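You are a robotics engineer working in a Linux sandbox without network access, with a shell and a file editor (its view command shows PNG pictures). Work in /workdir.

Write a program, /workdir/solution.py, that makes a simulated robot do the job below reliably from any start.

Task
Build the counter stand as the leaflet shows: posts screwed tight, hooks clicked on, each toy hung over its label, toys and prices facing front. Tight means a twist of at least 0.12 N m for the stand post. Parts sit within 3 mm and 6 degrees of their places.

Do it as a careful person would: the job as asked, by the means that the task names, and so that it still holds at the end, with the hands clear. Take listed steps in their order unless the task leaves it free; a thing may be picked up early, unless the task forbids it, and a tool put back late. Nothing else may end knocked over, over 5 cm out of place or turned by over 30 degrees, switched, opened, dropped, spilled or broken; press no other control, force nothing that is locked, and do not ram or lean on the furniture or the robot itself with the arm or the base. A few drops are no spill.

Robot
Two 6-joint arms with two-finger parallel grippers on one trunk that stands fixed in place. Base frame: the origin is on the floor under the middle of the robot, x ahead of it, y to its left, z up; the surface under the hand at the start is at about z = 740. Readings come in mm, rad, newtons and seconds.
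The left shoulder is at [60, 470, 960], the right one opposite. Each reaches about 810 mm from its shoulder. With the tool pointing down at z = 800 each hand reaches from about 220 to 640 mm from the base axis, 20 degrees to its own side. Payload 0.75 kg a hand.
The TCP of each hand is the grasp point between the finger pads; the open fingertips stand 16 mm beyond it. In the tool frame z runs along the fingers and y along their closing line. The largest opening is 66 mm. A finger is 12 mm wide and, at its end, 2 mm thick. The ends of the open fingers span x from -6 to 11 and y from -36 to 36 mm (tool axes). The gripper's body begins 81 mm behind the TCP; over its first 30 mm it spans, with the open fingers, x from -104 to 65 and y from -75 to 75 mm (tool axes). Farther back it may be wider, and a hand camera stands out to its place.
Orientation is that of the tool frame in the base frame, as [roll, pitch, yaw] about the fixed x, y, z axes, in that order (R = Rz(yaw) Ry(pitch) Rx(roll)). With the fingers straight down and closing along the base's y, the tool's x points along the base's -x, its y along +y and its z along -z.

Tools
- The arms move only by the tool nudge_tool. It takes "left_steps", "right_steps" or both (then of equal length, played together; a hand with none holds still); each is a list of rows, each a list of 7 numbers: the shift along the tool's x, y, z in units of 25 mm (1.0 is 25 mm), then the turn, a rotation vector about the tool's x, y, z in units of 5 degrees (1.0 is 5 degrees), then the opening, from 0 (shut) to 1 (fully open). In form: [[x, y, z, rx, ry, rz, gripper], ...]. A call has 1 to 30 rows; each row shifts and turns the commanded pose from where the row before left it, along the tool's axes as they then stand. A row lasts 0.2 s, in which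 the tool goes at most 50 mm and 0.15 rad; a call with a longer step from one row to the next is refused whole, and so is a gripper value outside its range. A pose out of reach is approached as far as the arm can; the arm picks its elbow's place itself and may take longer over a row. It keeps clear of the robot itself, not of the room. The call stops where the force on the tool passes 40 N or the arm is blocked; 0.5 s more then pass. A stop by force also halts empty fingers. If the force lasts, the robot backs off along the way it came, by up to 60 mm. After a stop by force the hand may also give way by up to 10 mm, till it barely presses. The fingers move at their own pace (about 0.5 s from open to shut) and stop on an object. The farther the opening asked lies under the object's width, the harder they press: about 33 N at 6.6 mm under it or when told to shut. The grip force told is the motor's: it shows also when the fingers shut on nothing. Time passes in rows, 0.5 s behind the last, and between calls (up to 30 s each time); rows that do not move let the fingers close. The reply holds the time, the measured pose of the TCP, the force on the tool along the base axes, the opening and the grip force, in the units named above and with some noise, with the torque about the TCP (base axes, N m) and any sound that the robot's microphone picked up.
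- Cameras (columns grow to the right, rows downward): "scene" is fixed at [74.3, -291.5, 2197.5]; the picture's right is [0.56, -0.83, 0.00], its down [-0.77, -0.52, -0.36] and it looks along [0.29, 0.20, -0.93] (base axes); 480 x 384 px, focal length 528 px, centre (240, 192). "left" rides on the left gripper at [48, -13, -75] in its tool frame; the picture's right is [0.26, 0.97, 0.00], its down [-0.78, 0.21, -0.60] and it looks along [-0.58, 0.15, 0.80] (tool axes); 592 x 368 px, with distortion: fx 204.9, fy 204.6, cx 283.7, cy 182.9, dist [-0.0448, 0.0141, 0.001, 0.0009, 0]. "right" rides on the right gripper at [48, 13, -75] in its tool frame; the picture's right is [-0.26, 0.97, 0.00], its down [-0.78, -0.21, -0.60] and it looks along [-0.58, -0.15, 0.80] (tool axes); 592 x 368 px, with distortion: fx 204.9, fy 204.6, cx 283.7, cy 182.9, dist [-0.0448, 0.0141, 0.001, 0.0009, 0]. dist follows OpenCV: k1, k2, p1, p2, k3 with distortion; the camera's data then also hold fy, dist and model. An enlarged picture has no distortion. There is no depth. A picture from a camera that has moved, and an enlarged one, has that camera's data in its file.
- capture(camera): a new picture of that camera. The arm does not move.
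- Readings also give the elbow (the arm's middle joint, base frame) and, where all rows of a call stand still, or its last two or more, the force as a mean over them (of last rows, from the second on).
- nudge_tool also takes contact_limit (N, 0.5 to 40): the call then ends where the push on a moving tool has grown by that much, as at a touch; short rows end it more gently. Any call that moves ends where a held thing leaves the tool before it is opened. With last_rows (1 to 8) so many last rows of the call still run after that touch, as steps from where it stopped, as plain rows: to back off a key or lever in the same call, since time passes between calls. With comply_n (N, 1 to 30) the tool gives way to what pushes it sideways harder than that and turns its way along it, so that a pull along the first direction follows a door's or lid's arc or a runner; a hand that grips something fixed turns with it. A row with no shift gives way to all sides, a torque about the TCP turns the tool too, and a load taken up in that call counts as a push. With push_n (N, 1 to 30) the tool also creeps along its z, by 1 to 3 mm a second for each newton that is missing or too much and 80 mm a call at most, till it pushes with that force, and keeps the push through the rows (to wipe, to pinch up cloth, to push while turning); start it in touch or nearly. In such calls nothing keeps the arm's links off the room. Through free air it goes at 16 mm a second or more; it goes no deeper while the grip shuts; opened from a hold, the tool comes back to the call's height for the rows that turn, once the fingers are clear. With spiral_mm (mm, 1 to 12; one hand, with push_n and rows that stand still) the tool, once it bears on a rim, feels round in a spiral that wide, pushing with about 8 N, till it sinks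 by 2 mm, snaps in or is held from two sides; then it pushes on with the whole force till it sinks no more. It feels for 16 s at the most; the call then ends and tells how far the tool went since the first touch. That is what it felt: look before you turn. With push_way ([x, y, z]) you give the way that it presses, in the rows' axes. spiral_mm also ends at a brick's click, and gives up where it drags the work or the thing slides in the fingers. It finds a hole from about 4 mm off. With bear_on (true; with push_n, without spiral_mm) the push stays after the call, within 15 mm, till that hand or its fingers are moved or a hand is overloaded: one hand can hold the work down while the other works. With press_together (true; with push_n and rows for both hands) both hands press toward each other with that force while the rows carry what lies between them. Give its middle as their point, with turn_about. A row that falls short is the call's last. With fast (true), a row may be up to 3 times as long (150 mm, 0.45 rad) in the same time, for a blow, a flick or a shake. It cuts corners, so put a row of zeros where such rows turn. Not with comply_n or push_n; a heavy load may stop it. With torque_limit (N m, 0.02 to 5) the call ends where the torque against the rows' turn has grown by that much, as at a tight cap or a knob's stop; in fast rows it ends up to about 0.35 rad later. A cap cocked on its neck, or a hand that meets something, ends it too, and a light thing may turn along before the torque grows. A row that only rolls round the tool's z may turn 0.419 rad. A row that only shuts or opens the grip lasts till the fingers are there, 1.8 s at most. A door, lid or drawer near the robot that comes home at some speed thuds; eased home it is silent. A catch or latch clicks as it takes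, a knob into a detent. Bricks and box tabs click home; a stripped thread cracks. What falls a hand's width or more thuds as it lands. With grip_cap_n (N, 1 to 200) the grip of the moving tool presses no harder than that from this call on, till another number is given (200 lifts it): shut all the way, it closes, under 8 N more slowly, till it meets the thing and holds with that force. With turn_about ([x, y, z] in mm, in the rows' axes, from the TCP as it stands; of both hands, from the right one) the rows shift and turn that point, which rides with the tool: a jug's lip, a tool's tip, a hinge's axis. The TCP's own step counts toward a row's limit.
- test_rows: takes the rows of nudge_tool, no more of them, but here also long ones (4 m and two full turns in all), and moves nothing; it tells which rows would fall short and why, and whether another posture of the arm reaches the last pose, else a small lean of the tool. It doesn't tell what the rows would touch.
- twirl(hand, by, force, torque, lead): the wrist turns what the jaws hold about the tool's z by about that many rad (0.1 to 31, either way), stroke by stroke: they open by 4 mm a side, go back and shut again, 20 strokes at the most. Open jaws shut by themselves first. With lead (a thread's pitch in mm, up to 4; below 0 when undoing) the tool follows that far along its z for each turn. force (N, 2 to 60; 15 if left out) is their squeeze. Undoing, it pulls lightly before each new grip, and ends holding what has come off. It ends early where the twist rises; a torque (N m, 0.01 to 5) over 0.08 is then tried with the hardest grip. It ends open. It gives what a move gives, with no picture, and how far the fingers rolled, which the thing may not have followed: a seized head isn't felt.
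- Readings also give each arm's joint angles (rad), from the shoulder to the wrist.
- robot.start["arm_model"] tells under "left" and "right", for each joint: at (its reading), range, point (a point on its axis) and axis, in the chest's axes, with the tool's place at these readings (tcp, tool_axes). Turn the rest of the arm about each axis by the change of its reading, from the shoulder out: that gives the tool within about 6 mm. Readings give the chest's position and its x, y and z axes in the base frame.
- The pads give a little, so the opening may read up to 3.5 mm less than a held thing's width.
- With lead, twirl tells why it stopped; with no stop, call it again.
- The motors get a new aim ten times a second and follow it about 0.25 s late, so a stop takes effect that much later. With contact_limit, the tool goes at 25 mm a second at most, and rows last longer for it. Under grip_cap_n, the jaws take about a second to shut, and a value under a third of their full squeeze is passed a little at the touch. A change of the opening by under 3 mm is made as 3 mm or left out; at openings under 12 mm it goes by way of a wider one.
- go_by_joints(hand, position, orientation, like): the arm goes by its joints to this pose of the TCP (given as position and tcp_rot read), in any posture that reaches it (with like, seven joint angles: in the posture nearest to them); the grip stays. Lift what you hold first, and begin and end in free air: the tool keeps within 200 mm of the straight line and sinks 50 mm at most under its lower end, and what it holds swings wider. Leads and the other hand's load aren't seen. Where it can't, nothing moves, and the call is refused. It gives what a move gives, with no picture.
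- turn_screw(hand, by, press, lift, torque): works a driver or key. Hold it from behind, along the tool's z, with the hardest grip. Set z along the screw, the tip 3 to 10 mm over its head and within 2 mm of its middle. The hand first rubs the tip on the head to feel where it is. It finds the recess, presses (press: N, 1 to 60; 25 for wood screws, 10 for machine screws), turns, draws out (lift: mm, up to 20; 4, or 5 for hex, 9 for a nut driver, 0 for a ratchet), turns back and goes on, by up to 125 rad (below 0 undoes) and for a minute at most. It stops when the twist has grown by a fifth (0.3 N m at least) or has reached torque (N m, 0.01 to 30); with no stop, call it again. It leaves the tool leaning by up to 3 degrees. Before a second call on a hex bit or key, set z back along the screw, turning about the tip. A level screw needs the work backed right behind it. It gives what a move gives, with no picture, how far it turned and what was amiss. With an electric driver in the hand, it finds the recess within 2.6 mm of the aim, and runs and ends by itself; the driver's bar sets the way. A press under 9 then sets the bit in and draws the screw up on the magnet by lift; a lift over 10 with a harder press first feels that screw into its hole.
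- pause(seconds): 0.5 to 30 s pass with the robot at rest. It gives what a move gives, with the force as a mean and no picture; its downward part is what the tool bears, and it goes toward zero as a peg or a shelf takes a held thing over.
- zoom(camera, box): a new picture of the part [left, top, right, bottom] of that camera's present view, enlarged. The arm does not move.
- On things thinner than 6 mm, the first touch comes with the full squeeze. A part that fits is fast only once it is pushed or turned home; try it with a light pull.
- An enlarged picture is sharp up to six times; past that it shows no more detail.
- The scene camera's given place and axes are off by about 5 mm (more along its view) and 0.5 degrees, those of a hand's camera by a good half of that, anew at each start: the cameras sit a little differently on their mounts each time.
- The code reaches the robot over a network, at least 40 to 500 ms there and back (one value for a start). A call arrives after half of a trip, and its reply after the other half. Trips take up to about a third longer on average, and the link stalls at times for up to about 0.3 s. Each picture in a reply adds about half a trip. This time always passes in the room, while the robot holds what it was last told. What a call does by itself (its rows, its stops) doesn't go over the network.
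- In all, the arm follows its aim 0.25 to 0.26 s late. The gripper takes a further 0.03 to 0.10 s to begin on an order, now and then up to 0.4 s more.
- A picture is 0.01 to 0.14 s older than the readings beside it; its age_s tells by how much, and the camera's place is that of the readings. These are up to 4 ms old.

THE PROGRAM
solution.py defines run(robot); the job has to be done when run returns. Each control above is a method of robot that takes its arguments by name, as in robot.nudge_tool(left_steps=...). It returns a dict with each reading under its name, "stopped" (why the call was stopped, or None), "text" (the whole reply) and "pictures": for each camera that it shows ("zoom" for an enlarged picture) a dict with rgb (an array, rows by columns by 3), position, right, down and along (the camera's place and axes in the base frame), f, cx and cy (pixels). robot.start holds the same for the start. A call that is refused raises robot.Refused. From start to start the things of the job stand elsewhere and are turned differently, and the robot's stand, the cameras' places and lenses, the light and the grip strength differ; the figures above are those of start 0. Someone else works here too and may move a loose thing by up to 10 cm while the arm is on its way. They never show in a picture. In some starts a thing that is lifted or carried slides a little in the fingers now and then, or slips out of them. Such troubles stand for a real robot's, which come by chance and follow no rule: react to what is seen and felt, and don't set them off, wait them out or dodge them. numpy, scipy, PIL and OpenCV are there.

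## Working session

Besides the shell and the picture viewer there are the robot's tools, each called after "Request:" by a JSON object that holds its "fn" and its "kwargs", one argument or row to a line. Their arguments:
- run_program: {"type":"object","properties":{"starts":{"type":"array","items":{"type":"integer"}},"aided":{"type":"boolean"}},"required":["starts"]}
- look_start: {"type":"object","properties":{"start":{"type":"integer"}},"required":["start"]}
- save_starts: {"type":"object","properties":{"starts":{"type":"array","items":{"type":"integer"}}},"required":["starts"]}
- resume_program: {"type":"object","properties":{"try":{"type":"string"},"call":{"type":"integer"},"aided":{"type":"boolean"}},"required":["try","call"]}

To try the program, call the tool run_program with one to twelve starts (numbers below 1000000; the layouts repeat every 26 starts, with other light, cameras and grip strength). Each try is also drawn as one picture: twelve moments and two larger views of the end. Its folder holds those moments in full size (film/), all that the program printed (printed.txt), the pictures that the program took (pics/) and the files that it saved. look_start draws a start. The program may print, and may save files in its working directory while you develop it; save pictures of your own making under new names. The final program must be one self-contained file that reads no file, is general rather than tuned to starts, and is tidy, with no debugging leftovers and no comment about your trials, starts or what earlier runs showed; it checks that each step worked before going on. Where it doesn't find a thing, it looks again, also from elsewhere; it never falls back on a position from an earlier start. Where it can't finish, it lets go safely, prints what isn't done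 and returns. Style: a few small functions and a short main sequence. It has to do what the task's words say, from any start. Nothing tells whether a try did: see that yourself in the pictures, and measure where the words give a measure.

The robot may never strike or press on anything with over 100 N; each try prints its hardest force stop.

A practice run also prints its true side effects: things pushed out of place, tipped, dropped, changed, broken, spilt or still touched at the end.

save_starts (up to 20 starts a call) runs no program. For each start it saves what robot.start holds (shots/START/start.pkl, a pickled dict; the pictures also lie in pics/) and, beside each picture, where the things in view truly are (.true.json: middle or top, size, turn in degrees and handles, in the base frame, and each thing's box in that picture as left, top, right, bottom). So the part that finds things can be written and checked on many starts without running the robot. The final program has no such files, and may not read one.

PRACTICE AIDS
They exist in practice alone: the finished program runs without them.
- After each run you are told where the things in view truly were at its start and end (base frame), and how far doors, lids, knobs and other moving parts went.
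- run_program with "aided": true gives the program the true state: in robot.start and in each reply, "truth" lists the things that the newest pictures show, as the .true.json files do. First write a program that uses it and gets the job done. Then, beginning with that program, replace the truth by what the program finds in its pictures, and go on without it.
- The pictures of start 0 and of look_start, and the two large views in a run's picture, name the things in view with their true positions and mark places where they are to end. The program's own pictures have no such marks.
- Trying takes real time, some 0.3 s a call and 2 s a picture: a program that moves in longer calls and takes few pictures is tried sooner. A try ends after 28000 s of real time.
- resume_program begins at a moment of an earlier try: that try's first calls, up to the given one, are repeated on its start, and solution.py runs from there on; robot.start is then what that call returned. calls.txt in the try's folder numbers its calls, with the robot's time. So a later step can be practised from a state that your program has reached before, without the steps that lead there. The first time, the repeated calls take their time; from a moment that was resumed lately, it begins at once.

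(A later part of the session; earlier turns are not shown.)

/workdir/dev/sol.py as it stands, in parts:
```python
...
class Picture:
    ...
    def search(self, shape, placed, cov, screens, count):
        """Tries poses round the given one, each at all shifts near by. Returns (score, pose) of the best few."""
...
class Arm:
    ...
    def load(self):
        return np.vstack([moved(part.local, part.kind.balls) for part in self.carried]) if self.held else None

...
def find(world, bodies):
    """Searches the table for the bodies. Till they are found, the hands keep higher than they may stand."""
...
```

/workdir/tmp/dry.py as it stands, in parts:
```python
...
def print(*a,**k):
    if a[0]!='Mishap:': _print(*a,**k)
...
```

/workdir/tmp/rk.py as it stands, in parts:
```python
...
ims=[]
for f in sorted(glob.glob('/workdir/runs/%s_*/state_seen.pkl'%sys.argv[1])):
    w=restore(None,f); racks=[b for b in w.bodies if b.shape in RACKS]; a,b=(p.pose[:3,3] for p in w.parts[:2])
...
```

View /workdir/tmp/m.png

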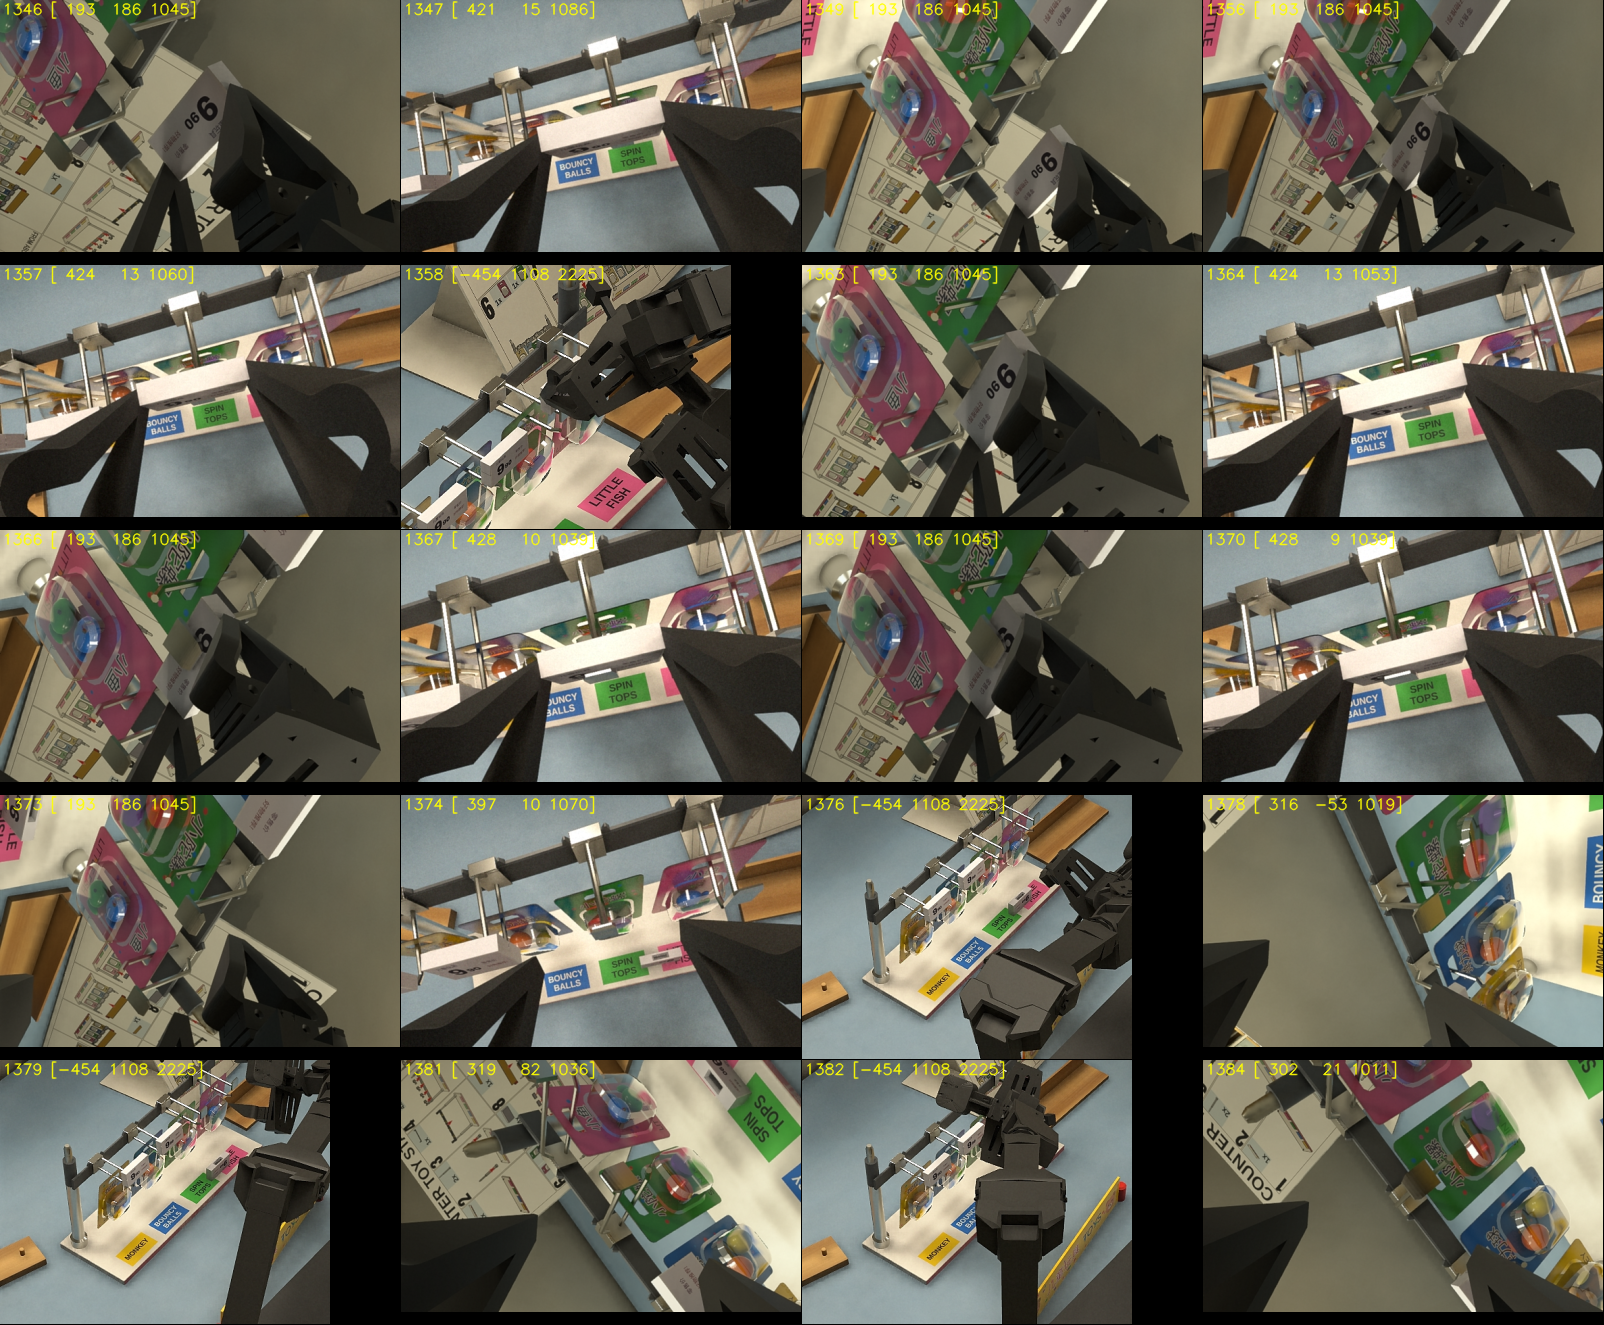

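```bash
cd /workdir && cat > tmp/st2.py <<'E'
import re,glob,numpy as np
R=[]
for f in sorted(glob.glob('runs/04[2-9]_*/log.txt')+glob.glob('runs/05*/log.txt')):
    cur=None; steps=[]
    for l in open(f):
        if ' INSTALL ' in l: cur='price' in l; steps=[]
        if cur and ' STEP ' in l:
            o,t=eval(re.search(r'(\(\[\[.*\]\))',l)[1]); steps.append((o[0],t))
        if cur and steps and ('SITS price' in l or 'MISHAP' in l or ' SEAT ' in l):
            R.append((f[5:17],l.split()[0],steps,'SITS' in l,l[l.find(']')+2:].strip()[:70])); steps=[]
G=np.array([r[2][-1][0]+r[2][-1][1] for r in R if r[3]]); print(len(R),len(G)); print(np.percentile(G,[0,1,5,25,50,75,95,99,100],axis=0).round(1))
print(np.bincount([len(r[2]) for r in R]))
for r in R:
    if not r[3] or abs(r[2][-1][0][1])>2 or len(r[2])>2: print(r)
E
python tmp/st2.py; cat runs/061_start177/printed.txt
```

```text
173 173
[[-2.4 -2.2 -0.3 -1.2 -2.3 -0.8]
 [-1.9 -1.1  0.1 -0.9 -1.9 -0.6]
 [-1.1 -0.5  0.3 -0.6 -0.9 -0.5]
 [-0.7  0.   0.7 -0.2 -0.3 -0.2]
 [-0.2  0.3  1.   0.   0.  -0.1]
 [ 0.3  0.6  1.3  0.3  0.2  0.1]
 [ 0.8  1.1  1.9  0.7  0.5  0.4]
 [ 1.1  1.5  3.8  2.1  0.8  0.7]
 [ 1.2  2.   4.5  3.4  3.1  0.8]]
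[  0 131  41   0   0   1]
('052_start138', '[1592', [([-9.2, 2.8, 14.9], [-0.0, -0.0, 1.3]), ([-8.3, 2.1, 14.1], [-0.5, -4.4, 1.3]), ([-3.5, 0.9, 10.4], [-0.5, -18.8, 2.1]), ([-2.0, 0.8, 8.7], [0.6, 0.7, 0.0]), ([-0.5, 0.3, 1.2], [-0.0, -0.4, -0.4])], True, 'SITS price holder ([[-0.4, 0.1, 0.7]], [-0.6, -0.7, -0.4])')
('055_start150', '[1278', [([-0.0, -2.2, 0.9], [0.5, -0.2, -0.5])], True, 'SITS price holder ([[-0.1, -0.7, 0.9]], [1.2, 0.7, -0.5])')
Mishap: the hook does not click on
Mishap: the toy card is not where it was
Mishap: the price holder does not sit in its seat
The stand is built.
```

```bash
cd /workdir && python - <<'E'
import glob,json,numpy as np
L=sorted((int(f.split('/')[-1].split('_')[0]),f) for f in glob.glob('/workdir/runs/061_start177/pics/*_zoom.json'))
for n,f in L:
    p=json.load(open(f))['position']
    if n>1150 and p[2]<1500: print(n,np.round(p).astype(int).tolist(),end='; ')
E
```

```text
1162 [379, 590, 984]; 1164 [390, 381, 983]; 1168 [258, 391, 826]; 1171 [270, 409, 812]; 1180 [286, -260, 985]; 1181 [374, -3, 940]; 1185 [331, -313, 877]; 1188 [323, -287, 877]; 1198 [336, -66, 995]; 1199 [455, -212, 1006]; 1201 [336, -66, 994]; 1205 [336, -66, 995]; 1206 [480, -216, 1006]; 1210 [336, -65, 995]; 1211 [487, -217, 1005]; 1213 [336, -65, 995]; 1214 [490, -218, 1003]; 1216 [336, -65, 995]; 1217 [503, -219, 999]; 1219 [336, -66, 995]; 1220 [526, -218, 1000]; 1224 [336, -65, 995]; 1225 [527, -217, 999]; 1227 [336, -65, 995]; 1228 [526, -216, 998]; 1231 [336, -65, 995]; 1232 [336, -65, 995]; 1233 [521, -242, 1036]; 1237 [449, -428, 895]; 1239 [448, -425, 868]; 1246 [243, 170, 956]; 1247 [284, 14, 940]; 1251 [354, 113, 988]; 1253 [344, 97, 968]; 1264 [331, -149, 1033]; 1265 [386, 81, 1031]; 1267 [331, -149, 1033]; 1272 [331, -150, 1033]; 1273 [386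, 84, 1008]; 1276 [331, -150, 1033]; 1277 [387, 85, 989]; 1280 [342, 85, 988]; 1281 [331, -150, 1033]; 1285 [240, -297, 827]; 1291 [256, -295, 807]; 1298 [345, 85, 1002]; 1299 [469, -91, 1032]; 1301 [345, 85, 1003]; 1307 [346, 85, 1003]; 1308 [469, -84, 1001]; 1315 [346, 84, 1004]; 1316 [468, -83, 987]; 1318 [346, 85, 1004]; 1319 [467, -85, 981]; 1322 [346, 85, 1004]; 1323 [467, -112, 1014]; 1329 [358, -392, 889]; 1332 [374, -390, 868]; 1339 [355, -22, 994]; 1340 [493, -117, 1087]; 1342 [355, -22, 994]; 1349 [355, -22, 994]; 1350 [493, -115, 1059]; 1354 [355, -22, 994]; 1355 [493, -115, 1046]; 1357 [355, -22, 994]; 1358 [493, -116, 1039]; 1361 [355, -22, 994]; 1362 [493, -145, 1072]; 1366 [386, -531, 884]; 1369 [386, -528, 858]; 1378 [354, -95, 993]; 1379 [487, -139, 1074]; 1381 [354, -95, 993]; 1386 [354, -95, 993]; 1387 [491, -138, 1050]; 1392 [355, -95, 992]; 1393 [492, -138, 1029]; 1396 [355, -94, 992]; 1397 [491, -136, 1072]; 1403 [564, -352, 841]; 1405 [563, -330, 825]; 1418 [345, -153, 913]; 1420 [344, -136, 892]; 1426 [319, 112, 1083]; 1427 [552, -140, 1139]; 1429 [319, 112, 1083]; 1431 [319, 112, 1083]; 1438 [319, 112, 1083]; 1439 [556, -136, 1113]; 1441 [319, 112, 1083]; 1442 [556, -136, 1113]; 1446 [319, 113, 1084]; 1447 [556, -135, 1089]; 1449 [319, 113, 1084]; 1450 [555, -135, 1083]; 1453 [319, 113, 1084]; 1454 [552, -164, 1117]; 1455 [552, -164, 1117]; 1456 [552, -164, 1117]; 1457 [319, 113, 1084]; 1458 [319, 113, 1084]; 1459 [552, -164, 1118]; 1460 [552, -164, 1118]; 1461 [552, -164, 1118]; 1462 [319, 113, 1084]; 1463 [319, 113, 1084]; 1464 [551, -164, 1118]; 1465 [551, -164, 1118]; 1470 [319, 23, 1018]; 1473 [348, 158, 1034]; 1476 [302, 94, 992]; 1486 [312, -74, 1013]; 1487 [312, -74, 1013]; 1490 [286, -241, 1014]; 1497 [471, 164, 1047]; 1501 [471, 139, 1033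]; 1508 [357, -12, 997]; 1509 [480, 118, 1070]; 1511 [357, -12, 997]; 1514 [357, -12, 997]; 1515 [481, 118, 1045]; 1518 [357, -12, 997]; 1519 [480, 119, 1026]; 1522 [484, 157, 1050]; 1523 [357, -12, 997]; 
```

```bash
cd /workdir && N=12 ./pm 061_start177 1276-1281 1459-1460 1470-1476 1497-1501 1523
```

```text
(no output)
```

View /workdir/tmp/m.png

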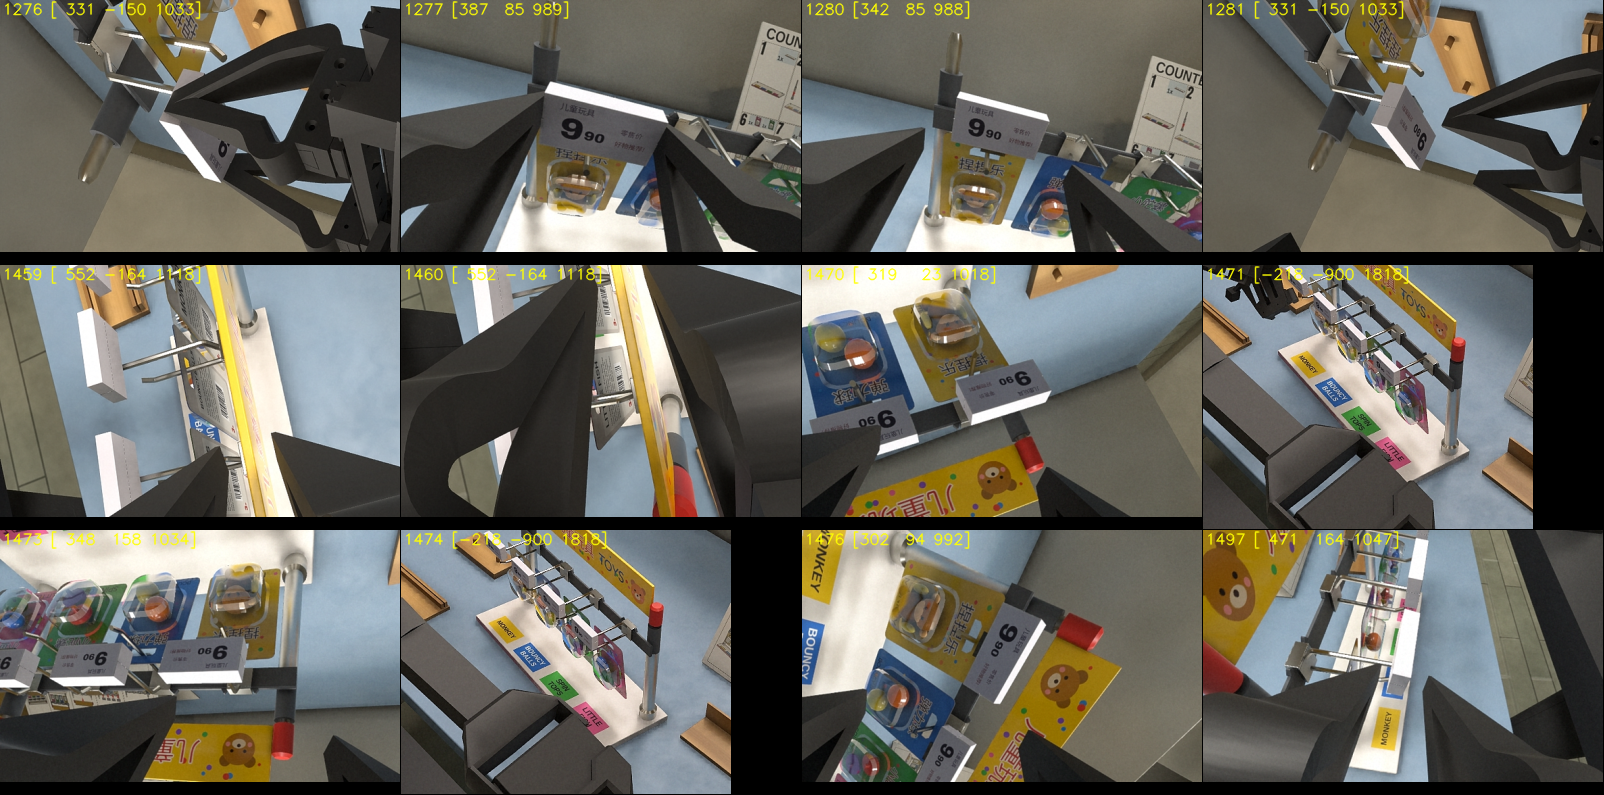

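```bash
cd /workdir && ls runs/061_start170/film; cat > tmp/ends.py <<'E'
import sys,glob,json,cv2,numpy as np
ims=[]
for d in sorted(glob.glob('/workdir/runs/%s_*'%sys.argv[1])):
    L=sorted((int(f.split('/')[-1].split('_')[0]),f) for f in glob.glob(d+'/pics/*_zoom.json'))
    c=[]
    for n,f in L[-16:]:
        j=json.load(open(f))
        if j['position'][2]<1300 and j['position'][0]<430: c.append((j['f'],-n,f))
    f=min(c)[2] if c else L[-1][1]; j=json.load(open(f)); im=cv2.imread(f[:-4]+'png')
    a=np.degrees(np.arctan2(j['right'][2],-j['down'][2])); h,w=im.shape[:2]
    M=cv2.getRotationMatrix2D((w/2,h/2),a,520/w); M[:,2]+=(265-w/2,180-h/2); im=cv2.warpAffine(im,M,(530,360))
    cv2.putText(im,d[-3:]+' '+f.split('/')[-1][:4]+'/%d'%L[-1][0],(2,16),0,0.6,(0,255,255),2); ims.append(im)
ims+=[0*ims[0]]*(-len(ims)%3)
cv2.imwrite('/workdir/tmp/m.png',np.vstack([np.hstack(ims[i:i+3]) for i in range(0,len(ims),3)]))
E
python tmp/ends.py 061
```

```text
00_0s.png
01_62s.png
02_140s.png
03_251s.png
04_401s.png
05_624s.png
06_956s.png
07_1175s.png
08_1448s.png
09_1791s.png
10_2203s.png
11_2635s.png
```

View /workdir/tmp/m.png

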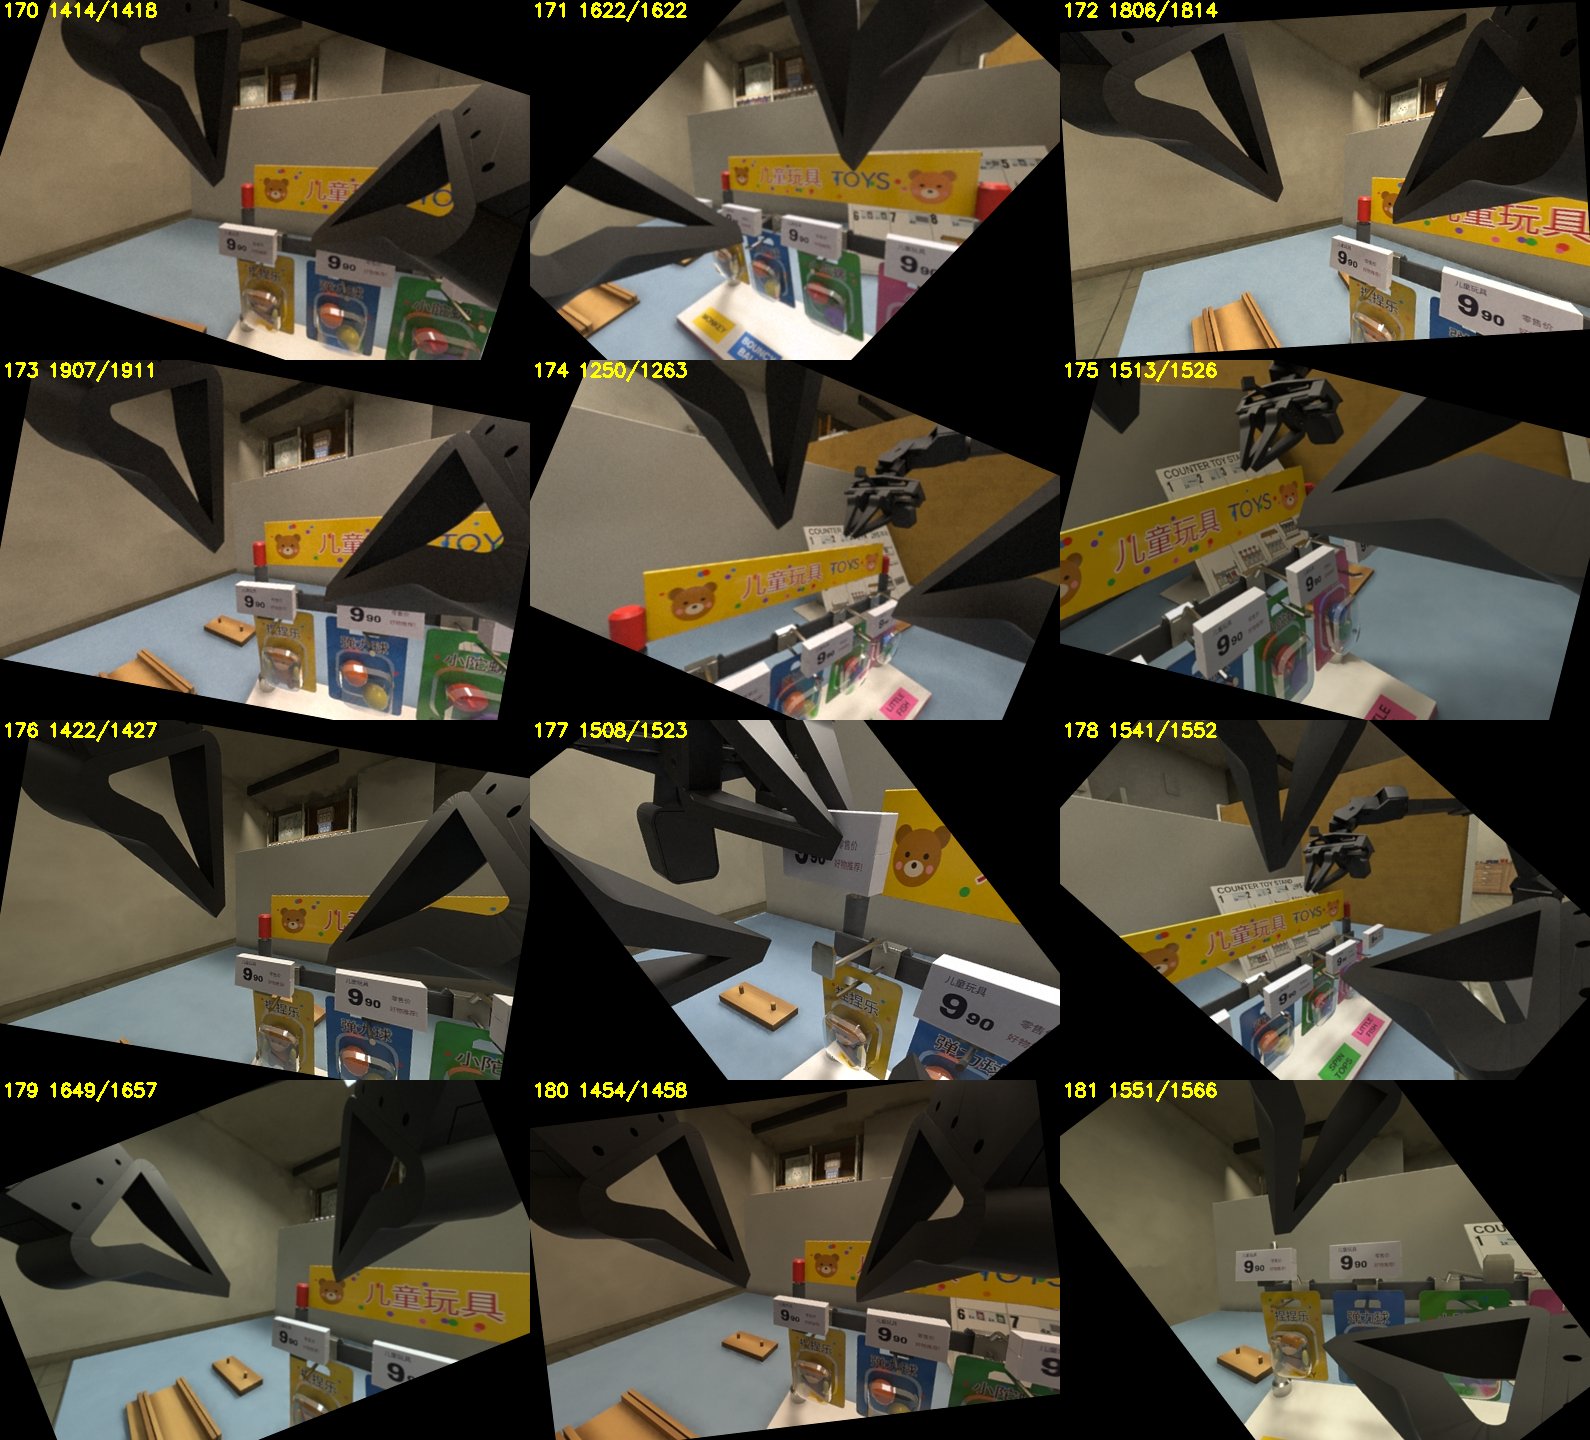

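```bash
cd /workdir && python - <<'E'
import glob,json,cv2,numpy as np
ims=[]
for s in (173,):
    for f in sorted(glob.glob('/workdir/runs/061_start%d/film/*'%s))[6:]:
        im=cv2.imread(f); im=cv2.resize(im,(533,int(533*im.shape[0]/im.shape[1]))); cv2.putText(im,f.split('/')[-1],(2,16),0,0.6,(0,255,255),2); ims.append(im)
cv2.imwrite('/workdir/tmp/m.png',np.vstack([np.hstack(ims[i:i+3]) for i in range(0,len(ims),3)]))
L=sorted((int(f.split('/')[-1].split('_')[0]),f) for f in glob.glob('/workdir/runs/061_start173/pics/*_zoom.json'))
last=[]
for n,f in L:
    p=np.array(json.load(open(f))['position'])
    if n>1300 and p[2]<1500 and all(np.linalg.norm(p-q)>25 for q in last[-2:]): print(n,np.round(p).astype(int).tolist(),end='; '); last.append(p)
E
```

```text
1304 [545, 649, 841]; 1312 [289, 60, 956]; 1313 [382, 301, 932]; 1317 [390, -132, 1052]; 1318 [385, 98, 838]; 1322 [329, -170, 937]; 1325 [330, -143, 933]; 1335 [355, 137, 1024]; 1336 [330, -117, 943]; 1340 [276, 160, 921]; 1342 [278, 132, 928]; 1351 [298, 68, 984]; 1352 [356, 300, 909]; 1362 [379, 306, 919]; 1368 [298, 69, 985]; 1375 [424, 316, 914]; 1382 [414, 351, 940]; 1384 [298, 69, 985]; 1405 [653, 558, 926]; 1411 [657, 552, 896]; 1426 [575, 677, 851]; 1429 [595, 669, 833]; 1438 [100, -82, 962]; 1439 [319, 26, 923]; 1442 [230, -113, 1006]; 1447 [238, -109, 981]; 1459 [174, 28, 930]; 1460 [306, -184, 893]; 1466 [241, 74, 825]; 1469 [238, 45, 823]; 1478 [278, -37, 995]; 1479 [368, 184, 974]; 1487 [392, 196, 970]; 1492 [278, -37, 995]; 1502 [440, 207, 966]; 1509 [432, 219, 1008]; 1511 [277, -37, 996]; 1516 [367, 10, 823]; 1520 [374, -14, 806]; 1528 [326, -119, 1026]; 1529 [388, 100, 974]; 1539 [413, 105, 983]; 1545 [326, -119, 1027]; 1555 [458, 115, 978]; 1558 [454, 120, 1019]; 1560 [327, -119, 1028]; 1565 [374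, 630, 820]; 1568 [394, 624, 805]; 1574 [264, -84, 1069]; 1575 [350, 130, 863]; 1579 [205, -157, 964]; 1583 [224, -138, 953]; 1593 [317, 46, 998]; 1594 [455, -162, 963]; 1623 [482, -160, 958]; 1630 [316, 32, 982]; 1645 [529, -152, 955]; 1654 [530, -176, 992]; 1658 [544, -448, 876]; 1661 [542, -444, 849]; 1668 [341, -2, 1048]; 1669 [337, -114, 879]; 1673 [275, -60, 994]; 1675 [297, -60, 978]; 1686 [332, -22, 1000]; 1687 [335, 192, 1029]; 1701 [333, 192, 990]; 1703 [332, -22, 1002]; 1707 [289, 185, 986]; 1713 [387, -414, 892]; 1716 [386, -419, 864]; 1723 [368, -35, 1044]; 1724 [361, -177, 902]; 1728 [293, -98, 986]; 1730 [315, -102, 970]; 1739 [407, -60, 1056]; 1740 [353, 109, 1029]; 1747 [354, 109, 1004]; 1752 [407, -60, 1056]; 1756 [309, 97, 984]; 1762 [402, -54, 892]; 1764 [405, -49, 865]; 1771 [189, 182, 916]; 1772 [253, 29, 961]; 1775 [290, 205, 914]; 1777 [290, 183, 899]; 1787 [347, -181, 1011]; 1788 [372, -3, 939]; 1800 [377, -5, 896]; 1803 [331, -13, 892]; 1804 [347, -181, 1012]; 1815 [399, 766, 833]; 1819 [388, 751, 807]; 1825 [371, -157, 997]; 1826 [444, 32, 1018]; 1844 [441, 27, 982]; 1847 [435, 57, 1011]; 1848 [371, -156, 999]; 1854 [593, 618, 917]; 1857 [603, 608, 891]; 1864 [331, -105, 1063]; 1865 [551, 122, 1137]; 1882 [550, 123, 1086]; 1884 [330, -105, 1064]; 1888 [546, 148, 1122]; 1905 [303, 101, 1005]; 1911 [360, -152, 1016]; 
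```

View /workdir/tmp/m.png

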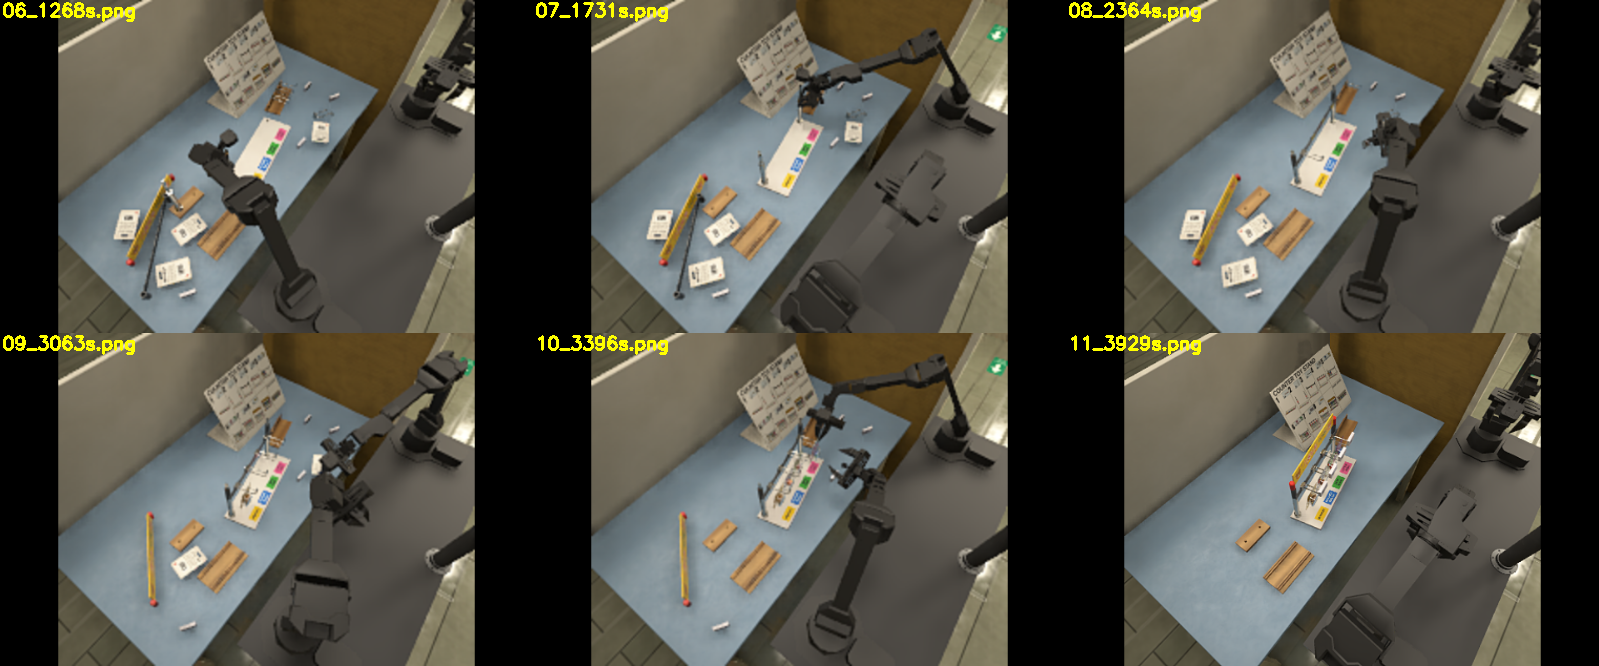

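```bash
cd /workdir && cat > tmp/st3.py <<'E'
import re,glob,numpy as np
for name in ('post','bar','hook','price','header'):
    R=[]
    for f in sorted(glob.glob('runs/04[2-9]_*/log.txt')+glob.glob('runs/05*/log.txt')):
        cur=None; steps=[]
        for l in open(f):
            if ' INSTALL ' in l: cur='INSTALL '+name in l; steps=[]
            if cur and ' STEP ' in l:
                o,t=eval(re.search(r'(\(\[\[.*\]\))',l)[1]); steps.append((o,t))
            if cur and steps and ('SITS '+name in l or 'MISHAP' in l or ' SEAT ' in l):
                R.append((round(max(np.hypot(*o[:2]) for o in steps[-1][0]),1),f[5:17],l.split()[0],steps[-1],'SITS' in l,l[l.find(']')+2:].strip()[:70])); steps=[]
    print(name,len(R),np.percentile([r[0] for r in R if r[4]],[50,90,95,99,100]).round(1))
    for r in sorted(R,reverse=True):
        if (r[0]>3.5 and name!='post' and r[4]) or 'does not sit' in r[5]: print('  ',r)
E
python tmp/st3.py | cut -c1-220 | sed 's/np.float64//'
```

```text
post 121 [0.9 1.6 1.8 2.7 2.8]
bar 57 [2.6 4.4 5.8 6.9 7.8]
   ((7.8), '042_start107', '[509', ([[0.1, -2.2, 0.3], [0.1, -7.8, 0.0]], [0.2, 0.1, -0.9]), True, 'SITS bar ([[-0.1, -2.5, 0.6], [-0.2, -8.8, 0.4]], [0.7, 0.0, -1.0])')
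   ((6.2), '055_start147', '[1006', ([[-4.6, -0.1, 2.6], [-4.6, -4.2, 1.1]], [-0.6, 0.3, -0.7]), True, 'SITS bar ([[-4.2, -0.9, 0.6], [-4.2, -4.9, -0.4]], [-0.4, 0.2, -0.7])')
   ((6.2), '052_start136', '[661', ([[-4.7, -1.5, 4.1], [-4.7, -4.0, 2.1]], [-0.4, 0.3, -0.4]), True, 'SITS bar ([[-3.8, -1.8, -0.6], [-3.8, -4.0, -0.2]], [-0.4, -0.1, -0.4]')
   ((5.6), '055_start157', '[678', ([[-0.0, -1.5, 0.1], [-0.0, -5.6, -1.9]], [-1.6, 0.3, -0.7]), True, 'SITS bar ([[-0.5, -2.5, -1.2], [-0.5, -6.0, -1.8]], [-0.3, 0.1, -0.6])')
   ((4.5), '043_start73/', '[600', ([[1.2, -1.2, 0.8], [1.2, -4.3, -0.6]], [-0.4, 0.2, -0.5]), True, 'SITS bar ([[0.1, -2.3, 1.2], [0.1, -2.7, -0.9]], [-0.4, 0.4, -0.1])')
   ((4.4), '043_start87/', '[732', ([[-0.8, -4.3, 0.2], [-0.8, -2.4, 1.2]], [-1.4, -0.2, 0.3]), True, 'SITS bar ([[-0.2, -4.8, -0.5], [-0.2, -1.6, -1.4]], [-0.2, 0.1, 0.5])')
   ((4.3), '055_start153', '[675', ([[-2.8, -2.1, 1.2], [-2.8, -3.2, 1.0]], [-0.8, 0.0, -0.2]), True, 'SITS bar ([[0.3, -3.0, -0.6], [0.3, -2.0, -0.4]], [-0.4, -0.0, 0.2])')
   ((4.3), '043_start90/', '[660', ([[0.3, -1.4, -0.5], [0.3, -4.3, 0.4]], [-0.1, -0.1, -0.5]), True, 'SITS bar ([[-0.7, -1.9, -0.1], [-0.7, -3.4, -1.9]], [-1.0, 0.3, -0.3])')
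   ((3.8), '052_start140', '[627', ([[-0.6, -2.1, 0.2], [-0.6, -3.8, -0.3]], [-0.4, 0.1, -0.3]), True, 'SITS bar ([[-0.1, -2.2, 0.2], [-0.1, -4.5, -0.2]], [-0.5, 0.1, -0.4])')
   ((3.8), '046_start111', '[677', ([[-0.1, -1.8, 0.9], [-0.1, -3.8, 0.3]], [-0.4, 0.1, -0.3]), True, 'SITS bar ([[0.5, -1.6, 0.4], [0.5, -1.2, -1.0]], [-0.3, 0.2, 0.1])')
   ((3.7), '052_start144', '[638', ([[-1.4, -1.3, 1.0], [-1.4, 3.4, 1.5]], [-1.0, -0.1, 0.8]), True, 'SITS bar ([[-0.2, -2.0, -0.0], [-0.2, -2.1, 0.0]], [-0.4, -0.0, -0.0])')
   ((3.7), '042_start69/', '[846', ([[2.0, -1.5, 0.7], [2.0, -3.1, 1.3]], [-0.6, -0.1, -0.3]), True, 'SITS bar ([[0.3, -2.1, 0.1], [0.3, -1.0, -0.6]], [-0.4, 0.1, 0.2])')
   ((3.6), '042_start51/', '[500', ([[-0.5, -3.6, 2.0], [-0.5, -0.9, 1.3]], [-1.0, 0.1, 0.4]), True, 'SITS bar ([[-2.7, -1.5, -1.6], [-2.7, -2.7, -0.4]], [0.0, -0.2, -0.2])')
   ((3.1), '043_start79/', '[855', ([[0.9, 3.0, 0.6], [0.9, -0.1, 1.4]], [-1.0, -0.1, -0.5]), False, 'MISHAP the bar does not sit in its seat [65.8, 65.5]')
hook 219 [0.8 1.5 1.8 3.  5.1]
   ((5.1), '046_start106', '[858', ([[4.9, 1.5, 2.1]], [0.4, -6.4, -1.5]), True, 'SITS hook ([[3.7, 0.6, 1.9]], [2.6, -5.8, 0.4])')
   ((4.1), '046_start123', '[838', ([[-3.9, -1.2, 5.6]], [14.5, 0.5, 7.6]), False, 'MISHAP the hook does not sit in its seat [66.0, 65.8]')
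   ((4.0), '055_start154', '[592', ([[4.0, 0.6, 4.3]], [3.1, -1.1, 5.8]), True, 'SITS hook ([[0.5, 0.3, 14.5]], [12.5, -9.7, 7.1])')
   ((1.5), '055_start154', '[765', ([[-0.8, 1.3, 0.7]], [0.3, 0.1, 0.2]), False, 'MISHAP the hook does not sit in its seat [66.0, 16.5]')
price 173 [0.8 1.3 1.5 2.1 2.4]
header 45 [1.5 2.2 2.4 2.6 2.6]
   ((1.5), '058_start261', '[362', ([[0.4, -1.4, 1.1], [0.4, -0.0, 2.6]], [-0.2, -0.2, 0.2]), False, 'MISHAP the header does not sit in its seat [66.0, 66.0]')
```

```bash
cd /workdir && ls src && diff -rq src tmp/src_061; cmp solution.py tmp/solution_061.py; grep -n "def leave_in_seat" -B2 -A45 src/80*
```

```text
00_head.py
10_geometry.py
20_shapes.py
30_belief.py
40_vision.py
45_print.py
50_arm.py
60_world.py
65_survey.py
70_kinds.py
80_handling.py
85_fastening.py
87_towing.py
90_main.py
357-
358-
359:def leave_in_seat(arm, part, in_sight=True):
360-    """Lets go of a part that is in far enough to drop home, and else takes it back out. Returns whether it was in."""
361-    if not in_sight or part.lag(-1 if part.kind is CARDS else 1) > part.kind.jam:
362-        back_out(arm, part)
363-        return False
364-    part.take_as_seated()
365-    let_go(arm)
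366-    return True
367-
368-
369-def set_in(arm, part):
370-    for _ in range(3):
371-        line_up(arm, part)
372-        if leave_in_seat(arm, part, slide_in(arm, part)):
373-            return
374-        arm = carry_to_seat(arm, part)
375-    raise Mishap(f"the {part.name} jams")
376-
377-
378-def looks_seated(world, part, slack):
379-    """Looks, from several sides if need be, whether a part sits in its seat. None if it does not show at all."""
380-    radius, verdict = part.shape.radius, None
381-    for way in (None, (0.5, -1, 0.5), (-0.5, -1, 0.7), (0, -1, 0.3)):
382-        part.loosen(scatter(2, 100 / radius), pose(part.middle))
383-        world.base.loosen(NUDGE)
384-        if way:
385-            arm = world.free_arm(part.middle)
386-            arm.other.park()
387-            locate(world, world.base)
388-            world.view(arm, part.middle, world.base.pose[:3, :3] @ way, 140 + radius)
389-        cameras = [arm.camera for arm in world.arms
390-                   if arm.camera.covers(part.middle) and norm(arm.camera.pose[:3, 3] - part.middle) < 300 + radius]
391-        if cameras and part.kind is CARDS:  # It may have been brushed round on its hook.
392-            world.choose(cameras[0], world.snap(cameras[0], part.middle, radius + 40), part,
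393-                         [(part.host, part.seat @ pose(turn=yaw * DEG * Z), scatter(3, (2, 3, 2 + abs(yaw) / 8)))
394-                          for yaw in (0, -30, 30, -48, 48)])
395-        seen = [world.look(camera, part.middle, radius + 40, *part.mates, part)[-1] for camera in cameras]
396-        if any(seen) and (verdict := part.sits(slack)):
397-            break
398-    return verdict
399-
400-
401-def check_seated(world, part):
402-    if not (verdict := looks_seated(world, part, part.kind.slack)):
403-        part.hang_on(None)
404-        part.known, part.done = verdict is not None, False
```

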